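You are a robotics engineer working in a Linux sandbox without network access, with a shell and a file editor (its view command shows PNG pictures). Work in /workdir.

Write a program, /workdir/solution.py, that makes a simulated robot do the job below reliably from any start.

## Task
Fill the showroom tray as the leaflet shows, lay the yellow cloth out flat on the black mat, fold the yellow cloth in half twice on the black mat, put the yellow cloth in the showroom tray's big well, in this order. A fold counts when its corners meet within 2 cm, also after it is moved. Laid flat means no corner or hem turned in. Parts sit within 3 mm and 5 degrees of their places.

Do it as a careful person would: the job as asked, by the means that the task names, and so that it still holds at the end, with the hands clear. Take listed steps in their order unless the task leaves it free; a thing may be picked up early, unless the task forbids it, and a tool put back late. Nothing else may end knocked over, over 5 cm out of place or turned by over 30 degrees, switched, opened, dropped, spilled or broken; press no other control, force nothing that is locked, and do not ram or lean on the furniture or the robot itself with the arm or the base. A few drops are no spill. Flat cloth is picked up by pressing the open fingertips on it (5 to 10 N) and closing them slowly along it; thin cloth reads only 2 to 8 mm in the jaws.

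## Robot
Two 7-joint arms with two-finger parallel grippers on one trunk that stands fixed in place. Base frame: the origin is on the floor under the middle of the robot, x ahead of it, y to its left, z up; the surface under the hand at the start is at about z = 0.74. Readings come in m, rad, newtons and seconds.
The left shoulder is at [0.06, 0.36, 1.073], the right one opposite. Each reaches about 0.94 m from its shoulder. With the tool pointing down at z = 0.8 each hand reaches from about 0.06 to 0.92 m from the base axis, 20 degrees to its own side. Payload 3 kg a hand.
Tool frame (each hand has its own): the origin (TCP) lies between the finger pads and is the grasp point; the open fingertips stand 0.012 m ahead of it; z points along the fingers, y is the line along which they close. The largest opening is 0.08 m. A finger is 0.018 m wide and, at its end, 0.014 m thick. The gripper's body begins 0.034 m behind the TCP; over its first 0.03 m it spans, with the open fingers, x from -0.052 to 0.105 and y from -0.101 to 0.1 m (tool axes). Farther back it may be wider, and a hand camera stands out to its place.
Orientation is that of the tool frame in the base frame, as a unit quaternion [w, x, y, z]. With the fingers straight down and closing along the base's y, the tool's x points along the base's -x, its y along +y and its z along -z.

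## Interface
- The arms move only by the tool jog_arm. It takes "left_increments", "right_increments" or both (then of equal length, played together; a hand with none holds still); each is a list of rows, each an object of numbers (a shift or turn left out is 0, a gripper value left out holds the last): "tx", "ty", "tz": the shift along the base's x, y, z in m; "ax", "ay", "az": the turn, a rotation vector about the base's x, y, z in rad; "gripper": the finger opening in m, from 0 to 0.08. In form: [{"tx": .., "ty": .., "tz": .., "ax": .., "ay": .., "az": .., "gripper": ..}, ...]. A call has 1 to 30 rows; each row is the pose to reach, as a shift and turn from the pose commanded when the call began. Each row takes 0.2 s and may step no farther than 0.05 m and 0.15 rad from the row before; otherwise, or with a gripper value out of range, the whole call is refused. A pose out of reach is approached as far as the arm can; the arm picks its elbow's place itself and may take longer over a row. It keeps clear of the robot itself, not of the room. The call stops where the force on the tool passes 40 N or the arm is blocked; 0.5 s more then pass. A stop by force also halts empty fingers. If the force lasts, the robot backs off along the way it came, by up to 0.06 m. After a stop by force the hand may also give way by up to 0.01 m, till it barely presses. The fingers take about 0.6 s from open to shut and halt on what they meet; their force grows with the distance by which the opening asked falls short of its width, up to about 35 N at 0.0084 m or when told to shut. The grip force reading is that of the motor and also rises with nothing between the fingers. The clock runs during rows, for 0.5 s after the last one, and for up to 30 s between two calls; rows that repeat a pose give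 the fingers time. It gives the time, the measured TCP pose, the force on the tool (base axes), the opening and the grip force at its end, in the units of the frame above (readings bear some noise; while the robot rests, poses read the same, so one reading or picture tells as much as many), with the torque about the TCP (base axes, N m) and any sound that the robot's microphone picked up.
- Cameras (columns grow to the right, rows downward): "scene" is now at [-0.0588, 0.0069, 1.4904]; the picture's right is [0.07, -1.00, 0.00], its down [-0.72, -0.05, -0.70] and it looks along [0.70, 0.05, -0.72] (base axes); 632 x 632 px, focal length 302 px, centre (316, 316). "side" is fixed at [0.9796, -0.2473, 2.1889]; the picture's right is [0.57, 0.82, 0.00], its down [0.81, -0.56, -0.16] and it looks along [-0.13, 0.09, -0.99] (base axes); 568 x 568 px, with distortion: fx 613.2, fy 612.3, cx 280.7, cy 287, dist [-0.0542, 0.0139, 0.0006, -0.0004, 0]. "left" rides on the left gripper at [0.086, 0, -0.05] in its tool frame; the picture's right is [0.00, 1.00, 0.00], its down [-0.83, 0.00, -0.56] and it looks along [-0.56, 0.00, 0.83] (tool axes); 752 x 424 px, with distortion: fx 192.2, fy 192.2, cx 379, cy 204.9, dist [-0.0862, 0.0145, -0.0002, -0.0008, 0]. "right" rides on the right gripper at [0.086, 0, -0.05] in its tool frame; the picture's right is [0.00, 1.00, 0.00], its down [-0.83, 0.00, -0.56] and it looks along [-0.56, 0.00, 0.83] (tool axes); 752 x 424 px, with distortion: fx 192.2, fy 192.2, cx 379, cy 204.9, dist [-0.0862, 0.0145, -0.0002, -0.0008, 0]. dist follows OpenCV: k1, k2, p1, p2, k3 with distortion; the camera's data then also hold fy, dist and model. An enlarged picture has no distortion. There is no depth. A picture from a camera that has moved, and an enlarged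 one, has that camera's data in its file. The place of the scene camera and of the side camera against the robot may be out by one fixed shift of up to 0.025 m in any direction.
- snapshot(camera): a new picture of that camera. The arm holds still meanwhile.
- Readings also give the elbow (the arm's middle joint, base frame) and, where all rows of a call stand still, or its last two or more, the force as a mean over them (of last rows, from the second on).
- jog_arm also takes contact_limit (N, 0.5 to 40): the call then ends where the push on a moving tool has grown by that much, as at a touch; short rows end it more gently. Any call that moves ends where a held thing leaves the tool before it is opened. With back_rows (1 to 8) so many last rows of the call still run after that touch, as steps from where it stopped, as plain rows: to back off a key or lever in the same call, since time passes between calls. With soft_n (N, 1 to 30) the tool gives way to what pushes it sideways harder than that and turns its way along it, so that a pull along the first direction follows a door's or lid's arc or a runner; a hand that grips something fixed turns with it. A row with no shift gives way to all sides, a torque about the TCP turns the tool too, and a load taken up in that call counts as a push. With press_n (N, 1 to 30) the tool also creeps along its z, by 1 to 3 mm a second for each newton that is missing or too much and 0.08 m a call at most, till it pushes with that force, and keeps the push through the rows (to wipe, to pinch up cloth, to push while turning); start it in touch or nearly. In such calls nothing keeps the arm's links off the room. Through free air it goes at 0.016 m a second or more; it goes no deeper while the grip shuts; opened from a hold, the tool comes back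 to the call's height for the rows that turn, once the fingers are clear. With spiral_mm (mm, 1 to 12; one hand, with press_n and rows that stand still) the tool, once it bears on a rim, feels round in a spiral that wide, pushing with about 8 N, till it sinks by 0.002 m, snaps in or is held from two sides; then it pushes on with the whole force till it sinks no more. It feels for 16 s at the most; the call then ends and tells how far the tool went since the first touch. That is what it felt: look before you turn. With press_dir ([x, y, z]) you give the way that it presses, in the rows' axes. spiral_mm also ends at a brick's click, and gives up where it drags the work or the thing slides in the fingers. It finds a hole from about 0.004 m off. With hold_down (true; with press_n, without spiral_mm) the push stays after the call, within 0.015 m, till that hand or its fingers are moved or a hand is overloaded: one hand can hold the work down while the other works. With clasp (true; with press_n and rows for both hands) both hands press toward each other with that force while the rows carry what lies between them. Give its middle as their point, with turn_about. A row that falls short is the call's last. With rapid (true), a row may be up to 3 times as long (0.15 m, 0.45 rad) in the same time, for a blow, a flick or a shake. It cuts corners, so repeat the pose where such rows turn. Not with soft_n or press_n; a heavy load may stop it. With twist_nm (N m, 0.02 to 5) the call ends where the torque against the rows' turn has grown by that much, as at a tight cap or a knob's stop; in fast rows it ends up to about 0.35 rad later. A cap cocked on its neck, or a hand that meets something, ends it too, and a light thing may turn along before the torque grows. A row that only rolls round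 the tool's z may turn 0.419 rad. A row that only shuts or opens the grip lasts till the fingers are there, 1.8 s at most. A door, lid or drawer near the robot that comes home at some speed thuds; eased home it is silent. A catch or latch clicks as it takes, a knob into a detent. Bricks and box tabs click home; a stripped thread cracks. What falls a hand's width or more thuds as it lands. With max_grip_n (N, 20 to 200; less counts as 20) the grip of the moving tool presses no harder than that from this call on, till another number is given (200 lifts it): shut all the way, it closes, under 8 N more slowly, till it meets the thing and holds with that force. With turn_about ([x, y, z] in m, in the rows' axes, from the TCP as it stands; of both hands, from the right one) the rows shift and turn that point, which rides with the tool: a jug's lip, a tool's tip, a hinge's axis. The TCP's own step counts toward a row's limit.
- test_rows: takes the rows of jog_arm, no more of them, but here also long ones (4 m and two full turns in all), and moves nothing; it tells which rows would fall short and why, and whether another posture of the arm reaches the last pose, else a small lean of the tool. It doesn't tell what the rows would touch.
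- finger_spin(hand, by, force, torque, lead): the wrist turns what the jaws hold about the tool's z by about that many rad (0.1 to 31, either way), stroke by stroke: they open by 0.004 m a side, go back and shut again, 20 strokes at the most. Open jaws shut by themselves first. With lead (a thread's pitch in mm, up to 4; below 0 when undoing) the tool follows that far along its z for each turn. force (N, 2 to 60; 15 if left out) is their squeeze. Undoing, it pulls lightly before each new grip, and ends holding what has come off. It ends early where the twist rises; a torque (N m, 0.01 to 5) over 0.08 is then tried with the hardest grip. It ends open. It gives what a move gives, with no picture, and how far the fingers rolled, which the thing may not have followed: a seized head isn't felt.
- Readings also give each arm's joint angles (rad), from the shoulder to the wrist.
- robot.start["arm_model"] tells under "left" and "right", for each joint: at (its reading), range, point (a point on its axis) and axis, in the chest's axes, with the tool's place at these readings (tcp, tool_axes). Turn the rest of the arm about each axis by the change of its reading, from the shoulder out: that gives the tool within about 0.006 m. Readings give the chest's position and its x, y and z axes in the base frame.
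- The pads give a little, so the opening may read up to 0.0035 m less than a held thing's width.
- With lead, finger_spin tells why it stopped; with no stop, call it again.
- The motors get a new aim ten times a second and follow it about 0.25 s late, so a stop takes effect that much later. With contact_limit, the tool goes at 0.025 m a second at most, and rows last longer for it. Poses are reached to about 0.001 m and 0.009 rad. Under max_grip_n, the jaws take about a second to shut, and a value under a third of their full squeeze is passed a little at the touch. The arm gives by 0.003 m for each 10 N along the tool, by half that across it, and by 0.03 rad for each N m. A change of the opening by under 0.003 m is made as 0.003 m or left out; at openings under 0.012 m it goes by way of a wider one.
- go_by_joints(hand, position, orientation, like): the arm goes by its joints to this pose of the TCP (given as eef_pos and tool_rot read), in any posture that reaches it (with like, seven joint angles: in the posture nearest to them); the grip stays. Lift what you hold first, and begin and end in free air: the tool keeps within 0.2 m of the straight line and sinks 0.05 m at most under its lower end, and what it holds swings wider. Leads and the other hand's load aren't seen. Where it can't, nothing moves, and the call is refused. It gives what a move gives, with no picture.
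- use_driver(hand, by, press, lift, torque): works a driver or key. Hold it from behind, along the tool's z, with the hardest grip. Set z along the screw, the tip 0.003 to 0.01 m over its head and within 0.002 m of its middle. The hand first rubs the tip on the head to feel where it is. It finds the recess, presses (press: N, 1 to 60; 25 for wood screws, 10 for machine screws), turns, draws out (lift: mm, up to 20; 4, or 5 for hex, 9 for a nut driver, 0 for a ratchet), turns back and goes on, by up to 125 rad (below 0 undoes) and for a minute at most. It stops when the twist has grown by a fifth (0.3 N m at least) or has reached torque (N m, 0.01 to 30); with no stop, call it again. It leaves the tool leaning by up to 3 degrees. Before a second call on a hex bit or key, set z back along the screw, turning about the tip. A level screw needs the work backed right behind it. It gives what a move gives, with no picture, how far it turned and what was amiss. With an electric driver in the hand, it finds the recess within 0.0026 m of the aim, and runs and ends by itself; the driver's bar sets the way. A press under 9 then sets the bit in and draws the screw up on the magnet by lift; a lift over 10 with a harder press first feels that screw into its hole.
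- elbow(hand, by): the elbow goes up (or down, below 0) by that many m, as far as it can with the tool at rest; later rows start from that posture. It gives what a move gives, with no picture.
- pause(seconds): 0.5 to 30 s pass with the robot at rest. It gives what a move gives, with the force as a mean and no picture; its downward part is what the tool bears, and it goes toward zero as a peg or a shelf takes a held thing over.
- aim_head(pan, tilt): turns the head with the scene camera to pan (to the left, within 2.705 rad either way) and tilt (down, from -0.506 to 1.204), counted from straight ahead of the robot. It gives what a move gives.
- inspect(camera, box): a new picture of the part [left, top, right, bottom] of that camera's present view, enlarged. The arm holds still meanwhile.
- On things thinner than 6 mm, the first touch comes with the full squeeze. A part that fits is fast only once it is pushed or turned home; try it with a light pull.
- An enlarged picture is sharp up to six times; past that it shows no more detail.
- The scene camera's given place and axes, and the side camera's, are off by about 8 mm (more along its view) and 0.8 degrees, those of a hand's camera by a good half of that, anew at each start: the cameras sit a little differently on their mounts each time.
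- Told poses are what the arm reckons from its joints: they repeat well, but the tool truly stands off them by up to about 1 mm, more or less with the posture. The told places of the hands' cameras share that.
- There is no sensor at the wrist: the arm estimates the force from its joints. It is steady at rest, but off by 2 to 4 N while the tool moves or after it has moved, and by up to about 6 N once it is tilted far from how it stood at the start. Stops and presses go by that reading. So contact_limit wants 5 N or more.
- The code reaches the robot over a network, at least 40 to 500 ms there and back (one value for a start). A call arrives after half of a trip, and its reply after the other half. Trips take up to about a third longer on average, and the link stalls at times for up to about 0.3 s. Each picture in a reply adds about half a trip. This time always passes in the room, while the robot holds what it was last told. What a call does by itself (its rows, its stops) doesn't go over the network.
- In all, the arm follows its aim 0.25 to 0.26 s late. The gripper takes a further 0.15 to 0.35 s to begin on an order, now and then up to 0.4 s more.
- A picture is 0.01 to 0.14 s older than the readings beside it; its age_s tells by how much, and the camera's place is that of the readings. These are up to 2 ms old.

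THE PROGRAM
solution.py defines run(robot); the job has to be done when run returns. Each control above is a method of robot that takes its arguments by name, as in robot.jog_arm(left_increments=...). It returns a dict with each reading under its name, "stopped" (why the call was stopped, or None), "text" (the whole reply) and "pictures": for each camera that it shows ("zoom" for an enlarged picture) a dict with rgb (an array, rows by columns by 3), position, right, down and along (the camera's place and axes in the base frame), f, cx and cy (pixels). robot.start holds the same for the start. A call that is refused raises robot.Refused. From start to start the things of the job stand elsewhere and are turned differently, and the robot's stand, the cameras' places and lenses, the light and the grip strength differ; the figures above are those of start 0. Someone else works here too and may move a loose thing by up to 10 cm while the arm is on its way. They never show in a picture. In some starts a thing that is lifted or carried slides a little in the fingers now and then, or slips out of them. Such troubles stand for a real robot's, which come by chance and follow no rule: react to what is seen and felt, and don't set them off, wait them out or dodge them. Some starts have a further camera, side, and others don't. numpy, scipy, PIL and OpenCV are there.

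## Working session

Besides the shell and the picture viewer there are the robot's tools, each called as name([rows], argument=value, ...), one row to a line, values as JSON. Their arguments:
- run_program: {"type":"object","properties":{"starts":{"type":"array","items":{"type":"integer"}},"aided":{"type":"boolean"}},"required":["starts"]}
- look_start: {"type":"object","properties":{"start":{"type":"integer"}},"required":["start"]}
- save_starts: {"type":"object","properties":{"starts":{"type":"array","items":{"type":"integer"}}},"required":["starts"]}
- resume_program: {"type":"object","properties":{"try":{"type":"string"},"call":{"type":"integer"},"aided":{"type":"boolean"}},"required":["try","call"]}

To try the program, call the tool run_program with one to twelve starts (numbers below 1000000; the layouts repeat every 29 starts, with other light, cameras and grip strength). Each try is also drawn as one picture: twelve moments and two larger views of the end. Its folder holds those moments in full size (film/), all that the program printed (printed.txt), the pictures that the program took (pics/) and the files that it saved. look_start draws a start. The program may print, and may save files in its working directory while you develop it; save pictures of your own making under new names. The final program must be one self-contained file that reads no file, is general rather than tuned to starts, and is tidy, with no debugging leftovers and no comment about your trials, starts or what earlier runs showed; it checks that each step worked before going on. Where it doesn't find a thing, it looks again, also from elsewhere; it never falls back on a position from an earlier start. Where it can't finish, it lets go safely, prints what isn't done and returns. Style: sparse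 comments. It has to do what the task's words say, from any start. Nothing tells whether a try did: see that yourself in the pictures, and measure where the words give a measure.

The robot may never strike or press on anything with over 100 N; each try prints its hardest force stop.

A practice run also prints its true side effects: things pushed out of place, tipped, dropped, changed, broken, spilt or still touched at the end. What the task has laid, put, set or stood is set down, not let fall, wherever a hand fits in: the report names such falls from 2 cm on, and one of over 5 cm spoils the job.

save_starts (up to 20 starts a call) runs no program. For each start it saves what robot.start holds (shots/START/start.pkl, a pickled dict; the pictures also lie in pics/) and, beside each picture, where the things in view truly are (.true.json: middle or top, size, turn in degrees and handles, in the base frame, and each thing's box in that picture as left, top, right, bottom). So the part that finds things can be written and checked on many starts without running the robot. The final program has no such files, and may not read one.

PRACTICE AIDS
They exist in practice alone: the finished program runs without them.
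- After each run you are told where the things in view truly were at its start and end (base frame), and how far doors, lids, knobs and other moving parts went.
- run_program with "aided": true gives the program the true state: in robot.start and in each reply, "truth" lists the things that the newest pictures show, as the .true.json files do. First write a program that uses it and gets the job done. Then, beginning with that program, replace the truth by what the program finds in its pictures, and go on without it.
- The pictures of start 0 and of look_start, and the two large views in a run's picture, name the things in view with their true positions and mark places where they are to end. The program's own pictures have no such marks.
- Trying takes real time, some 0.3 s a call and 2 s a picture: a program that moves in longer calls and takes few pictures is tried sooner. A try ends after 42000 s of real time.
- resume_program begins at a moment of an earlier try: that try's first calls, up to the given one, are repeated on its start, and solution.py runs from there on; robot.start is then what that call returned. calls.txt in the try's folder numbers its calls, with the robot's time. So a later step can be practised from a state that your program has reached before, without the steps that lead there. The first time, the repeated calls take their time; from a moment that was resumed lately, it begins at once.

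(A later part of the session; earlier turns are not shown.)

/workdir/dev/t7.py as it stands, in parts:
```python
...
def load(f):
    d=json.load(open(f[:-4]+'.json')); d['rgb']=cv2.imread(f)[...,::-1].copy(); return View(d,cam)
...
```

```bash
cd /workdir && cat dev/mk.sh dev/hooks.py dev/res.py dev/c1.py dev/dbg.py 2>/dev/null; ls dev runs
```

```text
#!/bin/bash
cd /workdir; cat src/*.py dev/dbg.py dev/hooks.py dev/bases_data.py dev/res.py dev/$1.py > solution.py; python3 -m py_compile solution.py; date

VIEWS = []; SPY = []
def _hook(name):
    plain = getattr(Camera, name)
    def f(self, *a, **k):
        v = plain(self, *a, **k)
        import inspect as _i
        VIEWS.append((_i.stack()[1].function + '/' + _i.stack()[2].function + '@%.0f' % SPY[0].t, pack_view(v, SPY[0].things)))
        return v
    setattr(Camera, name, f)
_hook('snap'); _hook('zoom')
def true_of(part):
    c = [t for t in SPY[0].things if t['name'].endswith(part.kind.name) and (part.colour not in ORDER or t['name'].startswith(part.colour))]
    return min(c, key=lambda t: norm(np.array(t['centre']) - part.pos)) if c else None
def vs(part):
    t = true_of(part)
    if not t: return 'no truth s%.2f' % part.support
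    return 'err %s yaw %.0f tilt %.0f/%s s%.2f' % (np.round((part.pos - t['centre']) * 1000, 1), 0 if part.kind.round else math.degrees(wrap(part.yaw - math.radians(t['yaw']))), math.degrees(math.acos(min(1, part.rot[2, 2]))), t.get('tilt'), part.support)
def note(tag, *a):
    t = '%.0f' % SPY[0].t
    if tag == 'move':
        m = a[0]
        print(t, 'MOVE', m.arm.name, m.part, m.part.pos[:2], 'yaw %.1f' % m.hands[0][1][3], 'pitch', m.hands[0][1][4], m.hands[1][1][4], '->', m.hands[1][1][:4])
    elif tag == 'in hand':
        print(t, '  hand: shift', np.round((a[1].pos - a[0].pos) @ a[2].rot * 1000, 1), vs(a[1]), 'w', a[2].width, 'TRUE slide', true_of(a[0]) and np.round((true_of(a[0])['centre'] - a[0].pos) * 1000))
    elif tag == 'tray':
        w = [x for x in SPY[0].things if 'well' in x['name']]
        print(t, '  TRAY seen-old', np.round((a[0].pos - a[1].pos) * 1000, 1), 'yaw', round(a[0].yaw, 4), round(a[1].yaw, 4), 's%.2f' % a[0].support, 'seen-true', w and np.round((a[0].pos - w[0]['top']) * 1000, 1))
    elif tag == 'check':
        print(t, '  check', a[0], np.round(np.array(mismatch(*a)) * [1000, 57], 1), vs(a[0]))
    elif tag == 'set down':
        tr = true_of(a[0])
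        print(t, '  down:', np.round(np.array(a[2]) * [1000, 57], 1), vs(a[0]), 'true-goal', tr and np.round((tr['centre'] - a[1].pos) * 1000, 1), tr and tr['yaw'])
    else:
        print(t, ' ', tag, *a)
def guarded(robot, job):
    import sys, traceback
    robot = Spy(robot); SPY.append(robot); out = sys.stdout; sys.stdout = open('log.txt', 'w', buffering=1); end = 'ok'
    try:
        end = job(robot)
    except Exception as e:
        traceback.print_exc(file=sys.stdout); end = repr(e)[:200]
    sys.stdout = out; print(end)
    pickle.dump(VIEWS, open('views.pkl', 'wb'))
SHOTS = []
def shot(tag, room, c=None):
    c = room.mat.pos * [1, 0.5, 1] + [0, 0, 0.08] if c is None else c
    v = room.rig.head.zoom(cube(c, [0.2, 0.3, 0.14])); im = v.rgb[..., ::-1].copy()
    cv2.putText(im, '%s %.0f' % (tag, SPY[0].t), (5, 30), 0, 1.0, (0, 0, 255), 2); SHOTS.append(im); sheet()
    print('%.0f' % SPY[0].t, tag, np.round(SPY[0].own() * 1000).astype(int).tolist(), SPY[0].cloth['lies_open'], 'w', [a.width for a in room.rig.arms])
def top(tag, o, v=None):
    v = v or LAST[0]; c = o.middle; g = mesh(c - 0.22, c + 0.22, 0.0007)[::-1, ::-1]
    im = sample(v.rgb, v.project(np.dstack([g, np.full(g.shape[:2], 0.744)])))[..., ::-1].copy()
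    f = lambda p: (int((c[1] + 0.22 - p[1]) / 0.0007), int((c[0] + 0.22 - p[0]) / 0.0007))
    for t in o.tips: cv2.line(im, f(t.pos), f(t.pos - 0.015 * t.inward), (0, 0, 255), 2); cv2.putText(im, '%.0f' % (t.merit * 10), f(t.pos - 0.025 * t.inward), 0, 0.7, (0, 0, 255), 2)
    for k, p in enumerate(SPY[0].own()): cv2.circle(im, f(p), 7, (255, 0, 0), 2)
    cv2.putText(im, '%s %.0f%%' % (tag, 100 * o.area / 0.0729), (5, 30), 0, 1.0, (0, 0, 255), 2); SHOTS.append(im); sheet()
LAST = [None]
_oi = Outline.__init__
def _oi2(self, view, *a, **k): LAST[0] = view; _oi(self, view, *a, **k)
Outline.__init__ = _oi2
def sheet(w=380, cols=4):
    ims = []
    for i in SHOTS:
        k = w / max(i.shape[:2]); i = cv2.resize(i, None, fx=k, fy=k, interpolation=cv2.INTER_AREA)[:w, :w]
        ims.append(cv2.copyMakeBorder(i, 0, w - i.shape[0], 0, w - i.shape[1], 0))
    ims += [0 * ims[0]] * (-len(ims) % cols)
    cv2.imwrite('sheet.png', np.vstack([np.hstack(ims[k:k + cols]) for k in range(0, len(ims), cols)]))

def resumed(robot, base):
    """A Room for a resumed try, from the truth and the mounts that the base try found."""
    import os
    first = pickle.load(open('/workdir/shots/%d/start.pkl' % (base % 29), 'rb')) if False else None
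    for k, v in BASES[base]['start'].items(): robot.start.setdefault(k, v)
    robot.start.setdefault('pictures', {})
    rig = Rig(robot); room = Room(rig); B = BASES[base]
    for arm in rig.arms:
        j = arm.read('joint angles'); want = arm.azimuth(arm.pos) + arm.side * (j[6] + math.pi)
        arm.angles[0] = want + wrap(arm.angles[0] - want)
    for cam in (rig.head, rig.left.camera, rig.right.camera):
        cam.mount, cam.gain = map(np.array, B['cams'][cam.name])
    well = np.array(B['well']); room.tray = Thing(tray_kind([]), None, well); room.mat = Thing(MAT, None, well + [0.092, 0.575, -0.006])
    room.leaflet = np.array(B['leaflet'][0]), np.array(B['leaflet'][1])
    room.parts = [Thing(PACK, 'red', well, 0)]
    room.parts = [g for step in Filler(room).steps for g in step]
    for p in room.parts: p.placed = p
    return room

def shake(rig, arms, axis='tz', amp=0.14, n=3):
    rig.jog({a: [{axis: v * amp} for v in (-1, 0) * n] + [{axis: 0.0}] for a in arms}, rapid=True)
def job(robot):
    room = resumed(robot, 70); rig = room.rig; L, R = rig.arms; H = Hands(room)
    room.park(R)
    o = H.look(L, H.where, 0.19, 0.33)
    t = max(o.tips, key=lambda t: t.merit + 3 * (t.pos[1] - o.middle[1]))
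    p = H.pose(L, t.pos + 0.022 * t.inward, perp(t.inward)); room.travel(L, raised(p, 0.06), 0.055)
    print(H.pinch({L: p}), L.width)
    holder, taker = L, R
    for k in range(2):
        s = holder.side; y0 = 0.05; x = 0.65
        a = np.r_[x, y0 - s * 0.16, 1.2, holder.angles[0], 0, 0]
        holder.go(level(holder.pose, 1.2), a); shot('hang', room)
        shake(rig, [holder]); shot('shaken', room)
        if k == 0: shake(rig, [holder], 'ty', 0.12); shot('shaken y', room)
        holder.go(level(a, 1.1), np.r_[x, y0 + s * 0.17, 0.86, a[3:]], speed=0.15)
        o = H.look(taker, np.array([x, y0 - s * 0.08]), 0.16, 0.28); top('tail', o)
        t = min(o.tips, key=lambda t: s * t.pos[1])
        p = H.pose(taker, t.pos + 0.022 * t.inward, perp(t.inward)); print(p, room.travel(taker, raised(p, 0.06), 0.055))
        print(H.pinch({taker: p}), taker.width)
        if k == 0:
            holder.go(level(holder.pose, 0.775) + [0, -s * 0.03, 0, 0, 0, 0]); holder.grip(0.06); holder.go(raised(holder.pose, 0.1)); room.park(holder)
            holder, taker = taker, holder
    ends = lambda x, d, z: {a: [np.r_[x, 0.05 + a.side * d / 2, z, a.side * QUARTER, 0, 0]] for a in rig.arms}
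    rig.go(ends(0.72, 0.27, 1.05), speed=0.15); shot('both', room)
    rig.go(ends(0.72, 0.37, 1.05), speed=0.025, contact_limit=6); say('L', L); say('R', R); shot('taut', room)
    shake(rig, rig.arms); shot('shaken', room)
def run(robot): guarded(robot, job)


# ---- practice helpers
import pickle
np.set_printoptions(precision=4, suppress=True, linewidth=170)
def truth(reply, name):
    return [t for t in reply.get('truth', []) if name in t['name']]
def say(tag, arm):
    print(tag, arm.rig.last['time_s'], arm.pos, np.round(arm.angles, 2), 'F', arm.read('ft_force'), 'w', arm.width, arm.rig.last['stopped'])
class Spy:
    """Keeps the newest truth."""
    def __init__(s, robot):
        s._r = robot; s.cloth = None; s.things = []; s.t = 0
        s._see(robot.start)
    def _see(s, r):
        if isinstance(r, dict) and r.get('time_s'): s.t = r['time_s']
        if isinstance(r, dict) and r.get('truth') and r.get('pictures'):
            s.things = r['truth']
            c = truth(r, 'cloth')
            if c: s.cloth = c[0]
    def __getattr__(s, k):
        v = getattr(s._r, k)
        if k in ('start', 'Refused'): return v
        def f(**kw):
            r = v(**kw); s._see(r)
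            if k in ('jog_arm', 'go_by_joints', 'elbow'):
                ex = [l for l in r['text'].split('\n') if not l.startswith(('left_', 'right_', 'time_s', 'chest', 'head pan', 'left joints allow', 'right joints allow', 'stops so far', 'hardest press'))]
                if ex: print('   [%s]' % r['time_s'], ' | '.join(ex)[:300])
            return r
        return f
    def own(s): return np.array(s.cloth['own_corners'])
    def tell(s, tag): print(tag, s.cloth['own_corners'], s.cloth['lies_open'], s.cloth['top_z'])
def pack_view(v, things=None):
    d = {k: x for k, x in vars(v).items() if k not in ('camera', 'tints', 'rgb', 'hidden')}
    d['png'] = cv2.imencode('.png', v.rgb)[1]; d['name'] = v.camera.name; d['mount'] = v.camera.mount.copy(); d['gain'] = v.camera.gain.copy(); d['things'] = things
    return d
dev:
base.py
bases.py
bases_data.py
c1.py
dbg.py
e1.py
e10.py
e2.py
e3.py
e4.py
e5.py
e6.py
e7.py
e8.py
e9.py
exp.py
hooks.py
last.sh
m_fall.py
m_tray.py
mk.sh
mont.py
off.py
res.py
summ.py
t1.py
t10.py
t11.py
t12.py
t13.py
t14.py
t15.py
t16.py
t17.py
t18.py
t19.py
t2.py
t20.py
t21.py
t22.py
t3.py
t4.py
t5.py
t6.py
t7.py
t8.py
t9.py
truth.py
vw.py

runs:
003_start0
004_start0
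005_start0
006_start16
006_start24
007_start24
008_start24
009_start24
010_start24
011_start24
012_start24
013_start24
014_start0
015_start31
015_start32
015_start34
015_start37
015_start40
015_start45
015_start53
015_start57
016_start20
017_start36
017_start39
017_start44
017_start46
017_start49
017_start60
018_start65
018_start68
018_start73
018_start75
018_start89
019_start62
019_start70
019_start73
019_start80
019_start89
020_start62
020_start64
020_start80
021_start70
022_start70
```

```bash
cd /workdir && cat src/d_tray.py
```

```text
# ---------------------------------------------------------------- filling the tray

PITCHES = np.array([0, 0.2, 0.35, 0.5, 0.65, 0.8])
IN_HAND = np.array([0.003, 0.0003, 0.003, 0.005, 0.01, 0.005])
FEELERS = 0.001 * np.array([(0, 0), (2.2, 0), (-2.2, 0), (0, 1.8), (0, -1.8), (4.4, 0), (-4.4, 0)])


def turns_of(kind):
    return np.arange(24) * math.pi / 12 if kind.round else np.arange(4) * math.pi / 2


def span(kind, turn):
    """Width between the jaws when the hand is turned by this against the thing."""
    core = kind.half[:2] - kind.radius
    return 0.019 if kind is BOTTLE else round(2 * (kind.radius + core @ np.abs(along(turn))[::-1]), 4)


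def hold_poses(arm, kind, pos, yaw):
    """Hand poses for an upright thing, by turn and pitch; low things are held clear of the pockets' rims."""
    turn, pitch = np.meshgrid(turns_of(kind), PITCHES, indexing='ij')
    if kind.tall:
        ahead, rise = 0 * pitch, kind.half[2] - (0.012 if kind is PACK else 0.007) + 0 * pitch
    else:
        ahead = 0.006 * pitch * np.cos(pitch) - TIP * np.sin(pitch)
        rise = kind.rim + 0.0008 - kind.half[2] + 0.009 * np.sin(pitch) + TIP * np.cos(pitch)
    yaw = yaw + turn
    return arm.unwrap(np.stack([pos[0] + ahead * np.cos(yaw), pos[1] + ahead * np.sin(yaw), pos[2] + rise,
                                yaw, pitch, 0 * yaw], -1))


def mismatch(part, goal):
    """Distance and turn of a part against its place."""
    period = {PACK: math.pi, WATCH: 2 * math.pi}.get(part.kind, 1e-9)
    return norm(part.pos - goal.pos), abs(wrap(part.yaw - goal.yaw, period))


def failures(failed, arm, poses):
    """How often this arm has already failed at about these poses."""
    return sum(np.linalg.norm((poses - pose) * [1, 1, 1, 0.03, 0.03, 0], axis=-1) < 0.012
               for other, pose in failed if other is arm)


class Holds:
    """The ways in which a hand may hold a part at one place: their merits, and the loose parts in their way."""

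    def __init__(self, room, arm, part, place, skew, margin, failed):
        self.arm, self.part, self.place, self.skew = arm, part, place, skew
        self.poses = poses = hold_poses(arm, part.kind, place.pos, place.yaw + skew)
        self.openings = np.array([span(part.kind, turn + skew) + margin for turn in turns_of(part.kind)])
        gaps = {}
        for opening in set(self.openings):
            rows = self.openings == opening
            for owner, gap in room.gaps(arm, poses[rows], opening, [p for p in room.parts if p is not part]).items():
                gaps.setdefault(owner, np.zeros(poses.shape[:2]))[rows] = gap.reshape(-1, len(PITCHES))
        slack = np.minimum(arm.slack(poses), arm.slack(raised(poses, 0.09)))
        slack[np.linalg.norm(poses[..., :2] - room.berth(room.rig.other(arm))[:2], axis=-1) < 0.26] = -1
        blocked = np.array([gap <= 0.002 for gap in gaps.values()])
        loose = np.array([owner is not None and not owner.placed for owner in gaps])
        nearest = np.where(blocked, 0.008, list(gaps.values())).min(0, initial=0.008)
        merit = nearest + 0.3 * np.minimum(slack, 0.03) - 0.006 * PITCHES
        merit -= 0.4 * failures(failed, arm, poses)
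        self.merit = np.where((slack > 0.004) & ~blocked[~loose].any(0), merit, -np.inf)
        self.owners, self.blocked = [owner for owner, free in zip(gaps, loose) if free], np.moveaxis(blocked[loose], 0, -1)

    def ways(self, put=None):
        """The best hold for each set of blockers, best first; with put, holds that serve at both places."""
        merit, blocked = self.merit[:, None], self.blocked[:, None]
        if put:
            index = np.arange(len(merit))
            alike = (index[:, None] - index) % {PACK: 2, WATCH: 4}.get(self.part.kind, 1) == 0
            swing = np.abs(self.poses[:, None, :, 3] - put.poses[..., 3])
            merit = np.where(alike[..., None], merit + put.merit - 0.001 * swing, -np.inf)
            blocked = blocked | put.blocked
        merit, ways = merit - blocked.sum(-1), {}
        for i, j, p in zip(*np.unravel_index(np.argsort(-merit, axis=None)[:np.isfinite(merit).sum()], merit.shape)):
            crowd = tuple(itertools.compress(self.owners, blocked[i, j, p]))
            if crowd not in ways:
                hands = [(self.arm, holds.poses[k, p], holds.openings[k]) for holds, k in ((self, i), (put, j)) if holds]
                width = span(self.part.kind, turns_of(self.part.kind)[i])
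                ways[crowd] = Move(merit[i, j, p], crowd, hands, self.arm, self.part, width, self.skew, put and put.place)
            if not crowd:
                break
        return list(ways.values())

    def free(self, put=None):
        return next((move for move in self.ways(put) if not move.crowd), None)


Move = collections.namedtuple('Move', 'merit crowd hands arm part width skew goal')


class Filler:
    def __init__(self, room):
        self.room, self.rig = room, room.rig
        tray = room.tray

        def place(kind, colour, xy):
            return Thing(kind, colour, tray.world(at(xy, kind.half[2])), tray.yaw - math.pi / 2)

        self.steps = [[place(CHARGER, 'blue', ring) for ring in RINGS[:4]],
                      [place(WATCH, colour, POCKETS[colour]) for colour in ORDER],
                      [place(PACK, colour, SLOTS[colour]) for colour in ORDER],
                      [place(BOTTLE, 'sky', RINGS[4])]]
        self.yard = cv2.convexHull(np.array([part.pos[:2] for part in room.parts], np.float32))
        self.failed, self.checked = [], None

    # -- planning

    def final(self, place):
        return any(place in step for step in self.steps)

    def holds(self, arm, part, place=None, skew=0):
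        return Holds(self.room, arm, part, place or part, skew, 0.006 if self.final(place) else 0.011, self.failed)

    def grips(self, part):
        """The holds of both hands; askew to the part's sides only where no square one reaches it."""
        for size in (0, 0.2, 0.4, 0.6) * (not part.fallen):
            found = [self.holds(arm, part, skew=skew) for arm in self.rig.arms[::-1] for skew in {size, -size}]
            found = [holds for holds in found if np.isfinite(holds.merit).any()]
            if found or part.kind.round:
                return found
        return []

    def spots(self, part):
        """Free places, the best first: the big well for tall parts, else roomy ones on the table."""
        room, height = self.room, part.kind.half[2]
        low, high = self.yard.min((0, 1)), self.yard.max((0, 1))
        spots = [at(xy, room.table + height) for xy in
                 itertools.product(np.arange(low[0], high[0], 0.02), np.arange(low[1], high[1], 0.02))
                 if cv2.pointPolygonTest(self.yard, tuple(map(float, xy)), True) > 0.01 and room.off_mat(xy) > 0.005]
        spots += list(room.tray.world(lattice((-0.055, 0), (-0.055, 0, 0.055), [height])))
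        others = [other for other in room.parts if other is not part]

        def merit(spot):
            far = [(norm((other.pos - spot)[:2]), other) for other in others]
            if min(d for d, _ in far) < 0.048 or norm(spot - part.pos) < 0.005:
                return -1
            clash = [d for d, other in far if not other.placed and other.kind.tall != part.kind.tall]
            return min(clash + [0.14]) + 0.3 * min(0.08, *(d for d, _ in far)) - 0.03 * norm(spot - part.pos) + \
                0.2 * (part.kind.tall and self.in_well(spot))

        return sorted((spot for spot in spots if merit(spot) > 0), key=merit, reverse=True)

    def in_well(self, pos):
        return np.abs((pos - self.room.tray.pos) @ self.room.tray.rot)[:2].max() < 0.085

    def aside(self, part, put=None, spared=()):
        """A move to a free spot, clear of the spared hand poses, from which the right hand gets the part (to put)."""
        right = self.rig.right
        yaws = [0.0] if part.kind.round else np.arange(0, math.pi * (1 + (part.kind is WATCH)), math.pi / 6)
        for take in self.grips(part):
            moves, tried = [], set()
            for rank, spot in enumerate(self.spots(part) if take.free() else []):
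                for place in (Thing(part.kind, part.colour, spot, yaw) for yaw in yaws):
                    if any(self.room.gaps(hand, pose, opening, [place])[place][0] < 0.006
                           for hand, pose, opening in spared):
                        continue
                    move = take.free(self.holds(take.arm, part, place, take.skew))
                    then = move and next(iter(self.holds(right, part, place).ways(put)), None)
                    if then and not (put and then.crowd):
                        moves.append(move._replace(merit=move.merit + max(then.merit, -0.01) - 0.0002 * rank))
                        tried.add(rank)
                if len(tried) >= (1 if self.in_well(spot) else 5):
                    break
            if moves:
                return max(moves, key=lambda move: move.merit)
        return None

    def clear(self, move, spared=(), depth=0):
        """A move that takes away one of the parts that block this one."""
        spared = [*spared, *move.hands]
        found = next(filter(None, (self.aside(blocker, spared=spared) for blocker in move.crowd)), None)
        if found or depth > 1:
            return found
        ways = [way for blocker in move.crowd for take in self.grips(blocker) for way in take.ways()
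                if way.crowd and move.part not in way.crowd]
        ways = sorted(ways, key=lambda way: -way.merit)[:3]
        return next(filter(None, (self.clear(way, spared, depth + 1) for way in ways)), None)

    def raising(self, part):
        """A move that stands a fallen part up; else one that lays it handier, or clears the way to it."""
        room, kind, top = self.room, part.kind, part.rot[:, 2]
        width = span(kind, QUARTER * (abs(part.rot[2, 0]) < 0.7))
        grip = at(part.pos + top * (kind.half[2] - 0.01), max(part.pos[2], room.floor(part.pos[:2]) + 0.017))
        others, spots, blocked = [other for other in room.parts if other is not part], self.spots(part), []
        holds = [(0, -0.35, QUARTER), (0, -0.2, QUARTER)] + [(flip, p, 0) for p in (0, 0.3, 0.55) for flip in (math.pi, 0)]
        for (flip, pitch, rise), arm in itertools.product(holds, self.rig.arms[::-1]):
            start, opening = arm.unwrap(np.r_[grip, heading(top) + flip, pitch, 0]), width + 0.011
            gaps = room.gaps(arm, start, opening, others)
            crowd = tuple(other for other in others if gaps[other][0] < 0.002)
            if min(arm.slack([start, raised(start, 0.09)])) < 0.004 or gaps[None][0] < 0.001 or \
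                    failures(self.failed, arm, start) > 1:
                continue
            move = Move(0, crowd, [(arm, start, opening)], arm, part, width, 0, None)
            blocked += [move] * bool(crowd)
            for spot, turn in itertools.product(spots * (not crowd), (0, 0.5, -0.3, 1.0)):
                yaw = arm.azimuth(spot) + arm.side * turn + (0 if rise else math.pi - flip)
                swing = tool_rot([yaw, pitch + rise, 0]) @ tool_rot(start[3:]).T
                goal = Thing(kind, part.colour, spot).rest(swing @ part.rot, room.floor(spot[:2]))
                end = arm.unwrap(np.r_[goal.pos + swing @ (grip - part.pos), yaw, pitch + rise, 0])
                roomy = rise or not self.in_well(spot) and all(norm(other.pos - spot) > 0.075 for other in others)
                if roomy and arm.slack(end) > 0.03 and not failures(self.failed, arm, end) and \
                        room.gap(arm, end, opening, others)[0] > 0.003:
                    move = move._replace(hands=[move.hands[0], (arm, end, opening)], goal=goal)
                    if self.carriage(move, start):
                        return move
        return next(filter(None, map(self.clear, blocked)), None)

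    def plan(self, goals):
        right, options = self.rig.right, []
        for part in self.room.parts:
            goal = next((goal for goal in goals if (goal.kind, goal.colour) == (part.kind, part.colour)), None)
            if goal and not part.placed and not part.fallen and (part.button_known or part.kind is not WATCH):
                put = self.holds(right, part, goal)
                options += [(way.merit, way, None) for way in self.holds(right, part).ways(put)]
                options += [(way.merit - 1.1 - 0.3 * (way.arm is not right), way, put) for take in self.grips(part)
                            for way in take.ways()]
                options += [(way.merit - 3, way, None) for way in put.ways() if way.crowd]
        for _, way, put in sorted(options, key=lambda option: -option[0])[:25]:
            move = self.clear(way) if way.crowd else self.aside(way.part, put) if put else way
            if move:
                return move
        moves = (self.aside(part) for part in self.room.parts
                 if part.kind.tall and not part.placed and not self.in_well(part.pos))
        return next((move for move in moves if move and self.in_well(move.goal.pos)), None)

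    # -- looking

    def close_view(self, arm, part):
        return arm.camera.zoom(part.world(cube([0, 0, 0], part.kind.half + 0.012)))

    def read_button(self, watch):
        """Turn the watch head's frame so that its button is on the +x side."""
        room, arm = self.room, self.rig.right
        room.park(self.rig.left)
        sights = sorted(((side, swing) for side in (0, math.pi) for swing in (0, 0.5, -0.5)),
                        key=lambda s: abs(s[1]) + 0.5 * math.cos(watch.yaw + sum(s) - arm.azimuth(watch.pos)))
        for side, swing in sights:
            eye = watch.pos + at(0.15 * along(watch.yaw + side + swing), 0.17)
            line = np.linspace(watch.pos, eye, 40)[:20]
            if any(box_gap((line - part.pos) @ part.rot, -part.kind.half, part.kind.half).min() < 0.01
                   for part in room.parts if part.kind.tall):
                continue
            if not room.aim(arm, watch.pos, [eye]):
                continue
            view, seen = self.close_view(arm, watch), copy.copy(watch)
            others = [part for part in room.parts if part is not watch]
            fit([seen], [view], others, reaches=(0.005, 0.003, 0.002, 0.001, 0.001))
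            if seen.support < 0.4:
                return False
            side = button_side(view, seen, others)
            if side:
                watch.rot, watch.button_known = seen.rot @ rot_z(math.pi * (side < 0)), True
                return True
        return True

    def strays(self, arm):
        """The loose parts that the hand's camera should show, but that are no longer where they were."""
        room, view, gone = self.room, arm.camera.snap(), []
        for part in room.parts:
            others = [other for other in room.parts if other is not part]
            pixels = view.project(part.world(part.kind.skin))
            if part.placed or norm(part.pos - view.eye) > 0.3 or not view.sees(pixels, 5).all() or \
                    sample(hidden_mask(view, part, others), pixels).mean() > 0.25:
                continue
            for close in (False, True):
                seen = copy.copy(part)
                fit([seen], [self.close_view(arm, part) if close else view], others, reaches=(0.004, 0.002, 0.001))
                if seen.support > 0.2 and norm(seen.pos - part.pos) < 0.006:
                    break
            else:
                gone.append(part)
        return gone

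    def refind(self, parts):
        room = self.room
        room.parts = [part for part in room.parts if part not in parts]
        missing = room.survey([(part.kind, part.colour) for part in parts], [part.pos[:2] for part in parts])
        if missing:
            raise Trouble('not found: ' + ', '.join(str(Thing(kind, colour, UP)) for kind, colour in missing))

    # -- moving

    def carriage(self, move, start):
        """The lowest free way for the part, held at this pose, to its goal."""
        room, part, load = self.room, move.part, copy.copy(move.part)
        rot = tool_rot(start[3:])
        load.pos, load.rot = (part.pos - start[:3]) @ rot, rot.T @ part.rot
        _, end, opening = move.hands[1]
        heights = room.table + end[2] - room.floor(move.goal.pos[:2]) + np.array([0.02, 0.028, 0.037, 0.048, 0.07, 0.1])
        return room.route(move.arm, start, end, heights, opening, [other for other in room.parts if other is not part], load)

    def take(self, move):
        """Grip the part; tell the way to its goal if that worked."""
        room, arm, part = self.room, move.arm, move.part
        _, pose, opening = move.hands[0]
        way = self.carriage(move, pose)
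        if not way or not room.travel(arm, level(pose, room.table + 0.105), opening):
            note('no way', bool(way))
            self.failed += [(arm, pose), (arm, move.hands[1][1])][:2 - bool(way)]
            return None
        gone = [] if self.checked is part else self.strays(arm)
        before, others = copy.copy(part), [other for other in room.parts if other is not part]
        fit([part], [self.close_view(arm, part)], others, reaches=(0.006, 0.004, 0.002, 0.001, 0.001))
        self.checked = part if gone else None
        if part.support < 0.35 or gone:
            note('gone', *gone, part.support)
            self.refind(set(gone) | ({part} if part.support < 0.35 else set()))
            return None
        turn = part.rot @ before.rot.T
        if norm(part.pos - before.pos) > 0.003 or abs(heading(turn[:, 0])) > 0.1:
            note('moved', part.pos - before.pos)
            return None
        pose = np.r_[part.pos + turn @ (pose[:3] - before.pos), pose[3] + heading(turn[:, 0]), pose[4:]]
        if arm.go(level(pose, arm.pos[2] - 0.004), pose, speed=0.05, contact_limit=8):
            arm.grip(0.0, rows=1, max_grip_n=25)
            if move.width - 0.005 < arm.width < opening - 0.008:
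                return [level(pose, way[0][2]), *way[1:]]
            note('bad grip', arm.width)
        self.let_go(arm, opening)
        self.failed.append((arm, pose))
        self.refind([part])
        return None

    def let_go(self, arm, opening):
        arm.grip(opening, rows=3)
        for _ in range(3):
            if arm.go(raised(arm.pose, 0.02), level(arm.pose, max(self.room.table + 0.115, arm.pos[2] + 0.03)), speed=0.12):
                break

    def lower(self, arm, part, goal):
        """Bring the held part down into its place; tell how often it met a rim first, or None if it stays on it."""
        seen, pose = copy.copy(part), arm.pose
        fit([seen], [self.close_view(arm, part)], play=IN_HAND, frame=arm.rot,
            reaches=(0.008, 0.006, 0.004, 0.002, 0.001, 0.001))
        note('in hand', part, seen, arm)
        slide = (seen.pos - part.pos) * (seen.support > 0.35)
        slide = slide * ramp(np.array([norm(slide[:2])] * 2 + [abs(slide[2])]), 0.0012, 0.0025)
        offset = (part.pos + slide - arm.pos) @ arm.rot * [1, 0, 1]
        for misses, feeler in enumerate(FEELERS if self.final(goal) else FEELERS[:1]):
            pose[:3] = goal.pos - tool_rot(pose[3:]) @ offset + rot_z(pose[3]) @ at(feeler, 0)
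            above = raised(pose, part.kind.rim + 0.003)
            if misses:
                arm.go(level(arm.pose, max(arm.pos[2] + 0.002, above[2])), speed=0.03)
            if arm.go(level(pose, max(arm.pos[2] - 0.003, above[2])), above, speed=0.05, contact_limit=8):
                arm.go(pose, speed=0.012, contact_limit=6)
            note('lowered', part, arm.pos - pose[:3], arm.read('ft_force'))
            if arm.lost or arm.pos[2] - pose[2] < 0.55 * part.kind.rim or not self.final(goal):
                return misses
        return None

    def carry(self, arm, part, way):
        """Take the held part along this way; tell whether it got there."""
        width, offset, turn = arm.width, (part.pos - arm.pos) @ arm.rot, arm.rot.T @ part.rot
        arrived = arm.go(way[0], speed=0.05) and arm.go(*way[1:], speed=0.06 if part.kind.tall else 0.11)
        part.pos, part.rot, part.sunk = arm.pos + arm.rot @ offset, arm.rot @ turn, 0.0
        if not arrived and not arm.lost and arm.width > width - 0.005:
            arm.go(raised(arm.pose, self.room.table + part.kind.half[2] - part.pos[2]), speed=0.03, contact_limit=7)
        return arrived and arm.width > width - 0.005

    def follow_tray(self, measured=None):
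        riders = [part for part in self.room.parts if part is not measured and self.room.off_tray(part.pos[:2]) < 0]
        self.room.follow_tray(riders + [goal for step in self.steps for goal in step])

    def make(self, move):
        room, arm, part, goal = self.room, move.arm, move.part, move.goal
        way = self.take(move)
        if not way:
            return
        origin, opening, misses = copy.copy(part), max(arm.width + 0.008, move.hands[1][2]), None
        for place, stops in ((goal, way), (origin, way[::-1])):
            if not self.carry(arm, part, stops):
                note('carry failed', part, arm.width, self.rig.last['stopped'])
                self.failed += [(arm, move.hands[1][1])] * (not arm.lost)
                self.let_go(arm, move.hands[0][2])
                self.refind([part])
                return
            before = arm.pos
            misses = self.lower(arm, part, place)
            if misses is not None:
                break
            part.pos = part.pos + arm.pos - before
        self.let_go(arm, opening)
        part.pos, part.rot = place.pos.copy(), place.rot @ rot_z(move.skew / 2)
        part.sunk = (room.tray.pos[2] + part.kind.rim + 0.001) * self.final(place)
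        fit([part], [self.close_view(arm, part)], room.parts, reaches=(0.006, 0.005, 0.003, 0.002, 0.001, 0.001))
        note('set down', part, place, mismatch(part, place))
        if self.final(goal) and (misses or mismatch(part, goal)[0] > 0.002):
            self.follow_tray(part)
        off, turned = mismatch(part, goal)
        if part.support < 0.3:
            self.refind([part])
        elif self.final(goal) and off < 0.0027 and turned < 0.075:
            part.placed = goal

    def unseated(self):
        """The placed parts that a look from above no longer shows in their places."""
        room, gone = self.room, []
        self.follow_tray()
        views = [view for spot in ((0.17, -0.04), (0, -0.12))
                 for view in room.look_down(self.rig.right, room.tray.world(at(spot, 0))[:2], 0.14, 0.26)]
        for part in room.parts:
            seen = copy.copy(part)
            fit([seen], views, [other for other in room.parts if other is not part], reaches=(0.004, 0.002, 0.001))
            note('check', seen, part.placed)
            if seen.support < 0.25 or mismatch(seen, part.placed)[0] > 0.004:
                gone.append(part)
        return gone

    def next_move(self, goals):
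        fallen = [part for part in self.room.parts if part.fallen]
        if fallen:
            move = next(filter(None, map(self.raising, fallen)), None) or self.plan(goals)
        elif goals[0].kind is WATCH:
            watches = [part for part in self.room.parts if part.kind is WATCH and not part.placed]
            if not any(watch.button_known for watch in watches):
                lost = [watch for watch in watches if not self.read_button(watch)]
                if lost:
                    return self.refind(lost)
            move = self.plan(goals) or self.aside(watches[0])
        else:
            move = self.plan(goals)
        if move is None:
            raise Trouble(f'no way to get at the {goals[0]}')
        return move

    def fill(self):
        for _ in range(40):
            filled = [part.placed for part in self.room.parts]
            goals = next(filter(None, ([goal for goal in step if goal not in filled] for step in self.steps)), None)
            if not goals:
                gone = self.unseated()
                if not gone:
                    return
                self.refind(gone)
                continue
            move = self.next_move(goals)
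            if move:
                self.room.park(self.rig.other(move.arm))
                note('move', move)
                self.make(move)
        raise Trouble('the tray is not filled')
```

View /workdir/runs/022_start70/sheet.png

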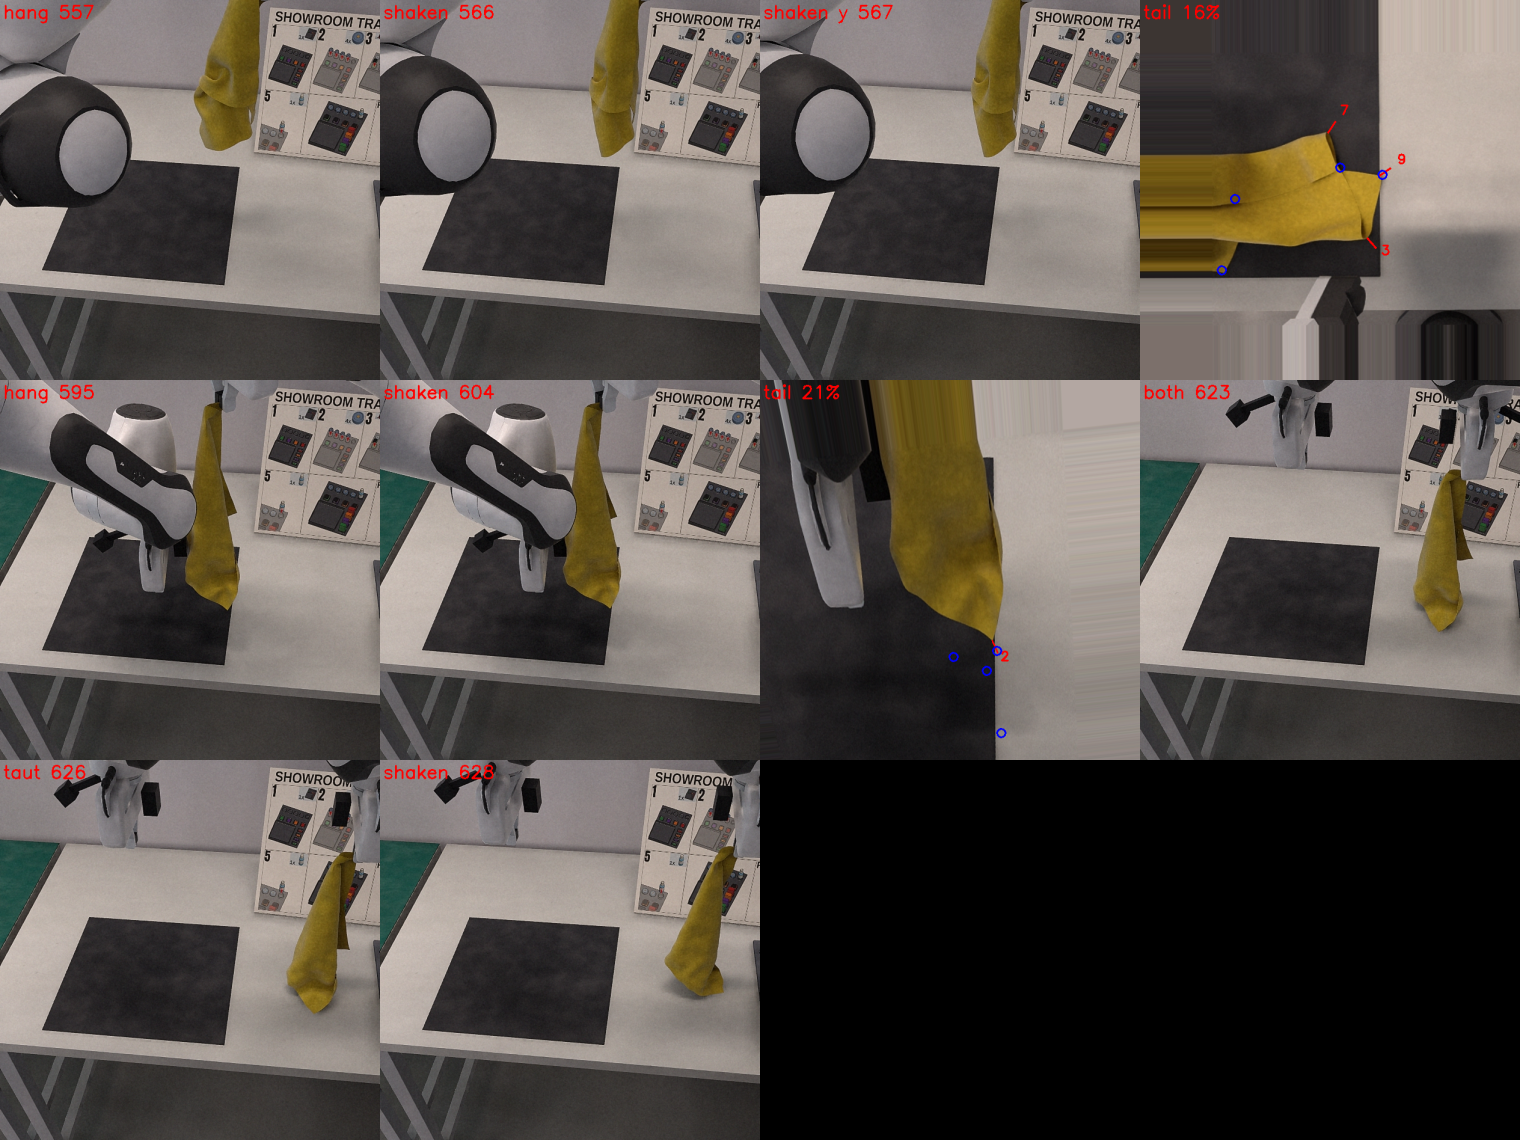

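```bash
cd /workdir && cat runs/022_start70/log.txt | cut -c1-260; tail -n 62 runs/022_start70/calls.txt | cut -c1-120; ls shots | head -40; cat shots/0/pics/*scene*.true.json | python3 -c "
import json,sys
d=json.load(sys.stdin)
for t in (d if isinstance(d,list) else d.get('things',d)):
    if 'cloth' in t['name']: print(t)
"
```

```text
True 0.0025
   [557.0] left hand out of reach, approached as far as the arm can: row 13 (row 13: the arm is stretched; short by 0.021 m and 0.0 rad)
557 hang [[732, 118, 921], [711, 34, 982], [692, 31, 1170], [680, 26, 1044]] 0.09 w [0.0025, 0.08]
566 shaken [[717, 77, 916], [711, 32, 982], [692, 31, 1171], [658, 35, 1044]] 0.09 w [0.0025, 0.08]
   [567.2] left hand out of reach, approached as far as the arm can: row 1 (row 1: the arm is stretched; short by 0.118 m and 0.0 rad)
567 shaken y [[720, 74, 915], [714, 29, 981], [691, 29, 1169], [658, 30, 1043]] 0.09 w [0.0025, 0.08]
[ 0.6542  0.0769  0.7555 -0.9569  0.     -0.    ] False
True 0.0022
   [595.3] right hand out of reach, approached as far as the arm can: row 10 (row 10: the arm is stretched; short by 0.022 m and 0.0 rad)
595 hang [[661, 65, 1185], [688, 55, 981], [586, 59, 851], [693, 93, 935]] 0.11 w [0.06, 0.0022]
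604 shaken [[661, 64, 1184], [680, 54, 979], [588, 55, 854], [674, 104, 931]] 0.11 w [0.06, 0.0022]
   [605.1] right hand out of reach, approached as far as the arm can: row 1 (row 1: the arm is stretched; short by 0.018 m and 0.0 rad)
[0.7143 0.0726 0.7555 0.3974 0.     0.    ] False
False 0.0
623 both [[721, -99, 1058], [747, -132, 854], [653, -80, 741], [750, -100, 804]] 0.11 w [0.0, 0.0022]
L 626.2 [0.7204 0.2352 1.0494] [ 1.57 -0.01 -0.  ] F [0.6, 0.2, 0.2] w 0.0 None
R 626.2 [ 0.7201 -0.1357  1.0492] [-1.57  0.    0.  ] F [-0.2, -0.9, 0.9] w 0.0022 None
626 taut [[721, -150, 1056], [728, -165, 844], [650, -111, 741], [740, -126, 798]] 0.11 w [0.0, 0.0022]
628 shaken [[720, -149, 1067], [784, -98, 859], [719, -174, 741], [779, -81, 822]] 0.11 w [0.0, 0.0022]
369 515.1 s jog_arm
370 516.4 s jog_arm
371 517.7 s jog_arm
372 521.2 s jog_arm
373 521.2 s inspect
374 522.5 s jog_arm
375 524.6 s jog_arm
376 526.0 s jog_arm
377 526.9 s jog_arm
378 526.9 s inspect
379 529.5 s jog_arm
380 529.6 s inspect
381 530.8 s jog_arm
382 530.9 s inspect
383 532.6 s jog_arm
384 532.7 s inspect
385 534.3 s jog_arm
386 537.4 s jog_arm
387 537.5 s snapshot
388 537.6 s inspect
389 540.4 s jog_arm
390 541.1 s jog_arm
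391 542.3 s jog_arm
392 543.6 s jog_arm
393 551.8 s jog_arm
394 553.2 s jog_arm
395 557.0 s jog_arm
396 557.0 s snapshot
397 557.1 s inspect
398 566.0 s jog_arm
399 566.0 s inspect
400 567.2 s jog_arm
401 567.3 s inspect
402 571.9 s jog_arm
403 575.0 s jog_arm
404 575.1 s snapshot
405 575.2 s inspect
406 579.0 s jog_arm
407 580.2 s jog_arm
408 582.1 s jog_arm
409 585.5 s jog_arm
410 587.2 s jog_arm
411 588.8 s jog_arm
412 590.7 s jog_arm
413 591.9 s jog_arm
414 595.3 s jog_arm
415 595.4 s inspect
416 603.8 s jog_arm
417 603.9 s inspect
418 605.1 s jog_arm
419 605.2 s inspect
420 607.9 s jog_arm
421 609.1 s jog_arm
422 610.4 s jog_arm
423 619.6 s jog_arm
424 620.5 s jog_arm
425 623.3 s jog_arm
426 623.3 s inspect
427 626.2 s jog_arm
428 626.2 s inspect
429 628.3 s jog_arm
430 628.3 s inspect
0
1
10
11
12
13
14
15
16
17
18
19
2
20
21
22
23
24
25
26
27
28
3
4
5
6
7
8
9
{'name': 'yellow cloth', 'centre': [0.757, 0.263, 0.759], 'corners': [[0.731, 0.367, 0.743], [0.71, 0.378, 0.753], [0.747, 0.14, 0.743], [0.825, 0.144, 0.744]], 'top_z': 0.806, 'own_corners': [[0.731, 0.367, 0.743], [0.724, 0.287, 0.743], [0.747, 0.14, 0.743], [0.69, 0.222, 0.756]], 'lies_open': 0.25, 'box': [226, 292, 294, 317]}
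```

```bash
cd /workdir && cat dev/e8.py dev/e9.py | cut -c1-220; ls runs/012_start24 runs/013_start24; cat dev/bases.py; cut -c1-300 dev/bases_data.py; cat > dev/heaps.py <<'E'
import pickle,cv2,numpy as np,json
ims=[]
for s in range(29):
    d=pickle.load(open(f'/workdir/shots/{s}/start.pkl','rb')); p=d['pictures']['left']
    T=json.load(open(f'/workdir/shots/{s}/pics/000_scene.true.json')); T=T if isinstance(T,list) else T['things']
    c=[t for t in T if 'cloth' in t['name']][0]; m=np.array(c['centre'])
    g=np.stack(np.meshgrid(m[0]+np.linspace(.16,-.16,200),m[1]+np.linspace(.16,-.16,200),indexing='ij'),-1)
    R=np.array([p['right'],p['down'],p['along']]).T
    def pr(P):
        q=(P-p['position'])@R; xy=q[...,:2]/q[...,2:]; r2=(xy**2).sum(-1,keepdims=True); k=p['dist']
        return (xy*(1+k[0]*r2+k[1]*r2*r2)*p['f']+[p['cx'],p['cy']]).astype(np.float32)
    px=pr(np.dstack([g,np.full((200,200),.75)]))
    im=cv2.remap(p['rgb'],px[...,0],px[...,1],cv2.INTER_CUBIC)[...,::-1].copy()
    for q in c['own_corners']: cv2.circle(im,(int((m[1]+.16-q[1])/.0016),int((m[0]+.16-q[0])/.0016)),3,(255,0,0),1)
    cv2.putText(im,'%d %.2f'%(s,c['lies_open']),(2,14),0,.5,(0,0,255),1); ims.append(im)
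ims+= [0*ims[0]]*3
cv2.imwrite('/workdir/tmp/m1.png',np.vstack([np.hstack(ims[k:k+8]) for k in range(0,32,8)]))
E
python3 dev/heaps.py
```

```text
def drag(arm, a, b, yaw, w=0.0, force=5):
    ang = (pick_yaw(arm, a, yaw), 0, 0)
    arm.go((at(a, 0.83), ang), (at(a, 0.775), ang), opening=w)
    arm.go((at(a, MAT + TIP + 0.004), ang), speed=0.06)
    arm.rig.jog({arm: [{}] * 4}, press_n=force)
    arm.go((at(b, arm.pos[2]), None), speed=0.04, press_n=force); say('dragged', arm)
    arm.go((at(b, 0.83), None))

def run(robot):
    robot = Spy(robot)
    rig = Rig(robot); eyes = Eyes(rig); L, R = rig.left, rig.right
    L.angles[0] = 1.57; R.angles[0] = -1.57; rig.note(rig.last)
    box = cube([0.71, 0.15, 0.75], [0.16, 0.17, 0.02])
    def look(tag):
        eyes.zoom('scene', box); robot.tell(tag)
    drag(L, [0.635, 0.24], [0.56, 0.3], -0.75)
    L.go(([0.68, 0.45, 0.9], None)); look('drag')
    o = robot.own()
    far = unit((o[3] - o[0])[:2]); inn = -perp(far) if perp(far)[0] > 0 else perp(far)
    for s, inset, w, roll in ((0.04, 0.005, 0.06, 0), (0.11, 0.02, 0.07, 0), (0.2, 0.045, 0.06, 0)):
        o = robot.own()
        g = o[0][:2] + far * s + inn * inset
        if s > 0.15: g = o[0][:2] * 0.5 + o[1][:2] * 0.5 + far * inset
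        pinch(L, g, math.pi / 2 if s < 0.15 else math.pi, w, n=10, roll=roll, near=1.5)
        eyes.zoom('left', cube(L.pos, 0.04))
        p = L.pos
        L.go((p + [0, 0, 0.04], None)); eyes.zoom('left', cube(L.pos, 0.05)); robot.tell('up')
        L.go((p + [0, 0, 0.004], None)); L.grip(w)
        L.go((p + [0, 0, 0.1], None), ([0.68, 0.45, 0.9], None)); look('after')

def run(robot):
    robot = Spy(robot)
    rig = Rig(robot); eyes = Eyes(rig); L, R = rig.left, rig.right
    well = np.array([t for t in robot.things if 'well' in t['name']][0].get('centre', None) or [t for t in robot.things if 'well' in t['name']][0]['top'])
    c = well + [0.08, -0.03, 0]
    views = []
    def look(cam, yaw, pitch, pts):
        a = (R.yaw_for(c, yaw), pitch, 0)
        p = np.array(cam) - tool_rot(a) @ [0.086, 0, -0.05]
        R.go((p, a)); say('look', R)
        for q in pts:
            v = eyes.zoom('right', q)
            views.append(dict(rgb=v.rgb, position=v.told_pos, right=v.told_rot[:, 0], down=v.told_rot[:, 1], along=v.told_rot[:, 2], f=v.focal[0], cx=v.centre[0] + .5, cy=v.centre[1] + .5, tcp=v.tcp, tool=v.tool))
    whole = cube(c, [0.19, 0.15, 0.0])
    far = cube(well + [0.17, -0.03, 0], [0.08, 0.14, 0.0])
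    side = cube(well + [0.0, -0.12, 0], [0.11, 0.05, 0.0])
    look(c + [0, 0, 0.28], math.pi, 0.6, [whole, far, side])
    look(c + [-0.08, 0, 0.18], math.pi, 0.0, [whole, far, side])
    look(c + [0, 0.03, 0.28], -math.pi / 2, 0.6, [whole, far, side])
    look(c + [0, 0, 0.28], 0, 0.6, [whole, far, side])
    look(c + [0.08, 0.0, 0.16], 0, 0.6, [far, cube(well + [0.125, 0.03, 0], 0.03), cube(well + [0.21, 0.02, 0], 0.03), cube(well + [0.21, -0.12, 0], 0.03), side])
    look(c + [0.0, 0.05, 0.12], 0.3, 0.2, [far, cube(well + [0.05, -0.12, 0], 0.04), cube(well + [0.0, 0.08, 0], 0.05)])
    look(c + [0.1, 0.2, 0.25], 0.8, 0.4, [cube(well + [0.3, 0, 0.1], [0.1, 0.15, 0.15])])
    eyes.zoom('scene', cube(well + [0.2, -0.03, 0.1], [0.25, 0.2, 0.1]))
    pickle.dump((views, well), open('views.pkl', 'wb'))
runs/012_start24:
calls.txt
film
film.png
pics
printed.txt
solution.py

runs/013_start24:
calls.txt
film
film.png
pics
printed.txt
solution.py
exec(open('/workdir/dev/off.py').read())
import re
out={}
for run in sys.argv[1:]:
    s=int(run.split('start')[1]); D=pickle.load(open(f'runs/{run}/views.pkl','rb')); cams={}
    for t,d in D: cams[d['name']]=(d['mount'].round(5).tolist(),np.array(d['gain']).round(3).tolist())
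    log=open(f'runs/{run}/log.txt').read(); m=re.search(r'mounts \[(.*?)\] \[(.*?)\]',log)
    for n,g in (('left',1),('scene',2)): cams[n]=([float(x)/1000 for x in m.group(g).split()],cams[n][1])
    st=pickle.load(open(f'shots/{s%29}/start.pkl','rb'))
    lf=[[float(x) for x in g.split(',')] for g in re.findall(r'array\(\[(.*?)\]\)',re.search(r'leaflet \(.*',log).group(0))]
    out[s]=dict(cams=cams,leaflet=lf,well=[t for t in true_things(s) if 'well' in t['name']][0]['top'],start={'arm_model':json.loads(json.dumps(st['arm_model'],default=lambda a:np.asarray(a).tolist()))})
open('dev/bases_data.py','w').write('\nBASES = '+repr(out)+'\n')

BASES = {70: {'cams': {'right': ([-0.00097, -0.0035, 0.00431, -0.00532, 0.00052, 0.00029], [0.936, 1.011, 1.063]), 'left': ([-0.004005600000000001, -0.0003135, 0.0104225, -0.0031791000000000002, 0.0008688, 0.004659900000000001], [0.993, 0.993, 1.015]), 'scene': ([0.008110599999999999, -0.0070231, -0
```

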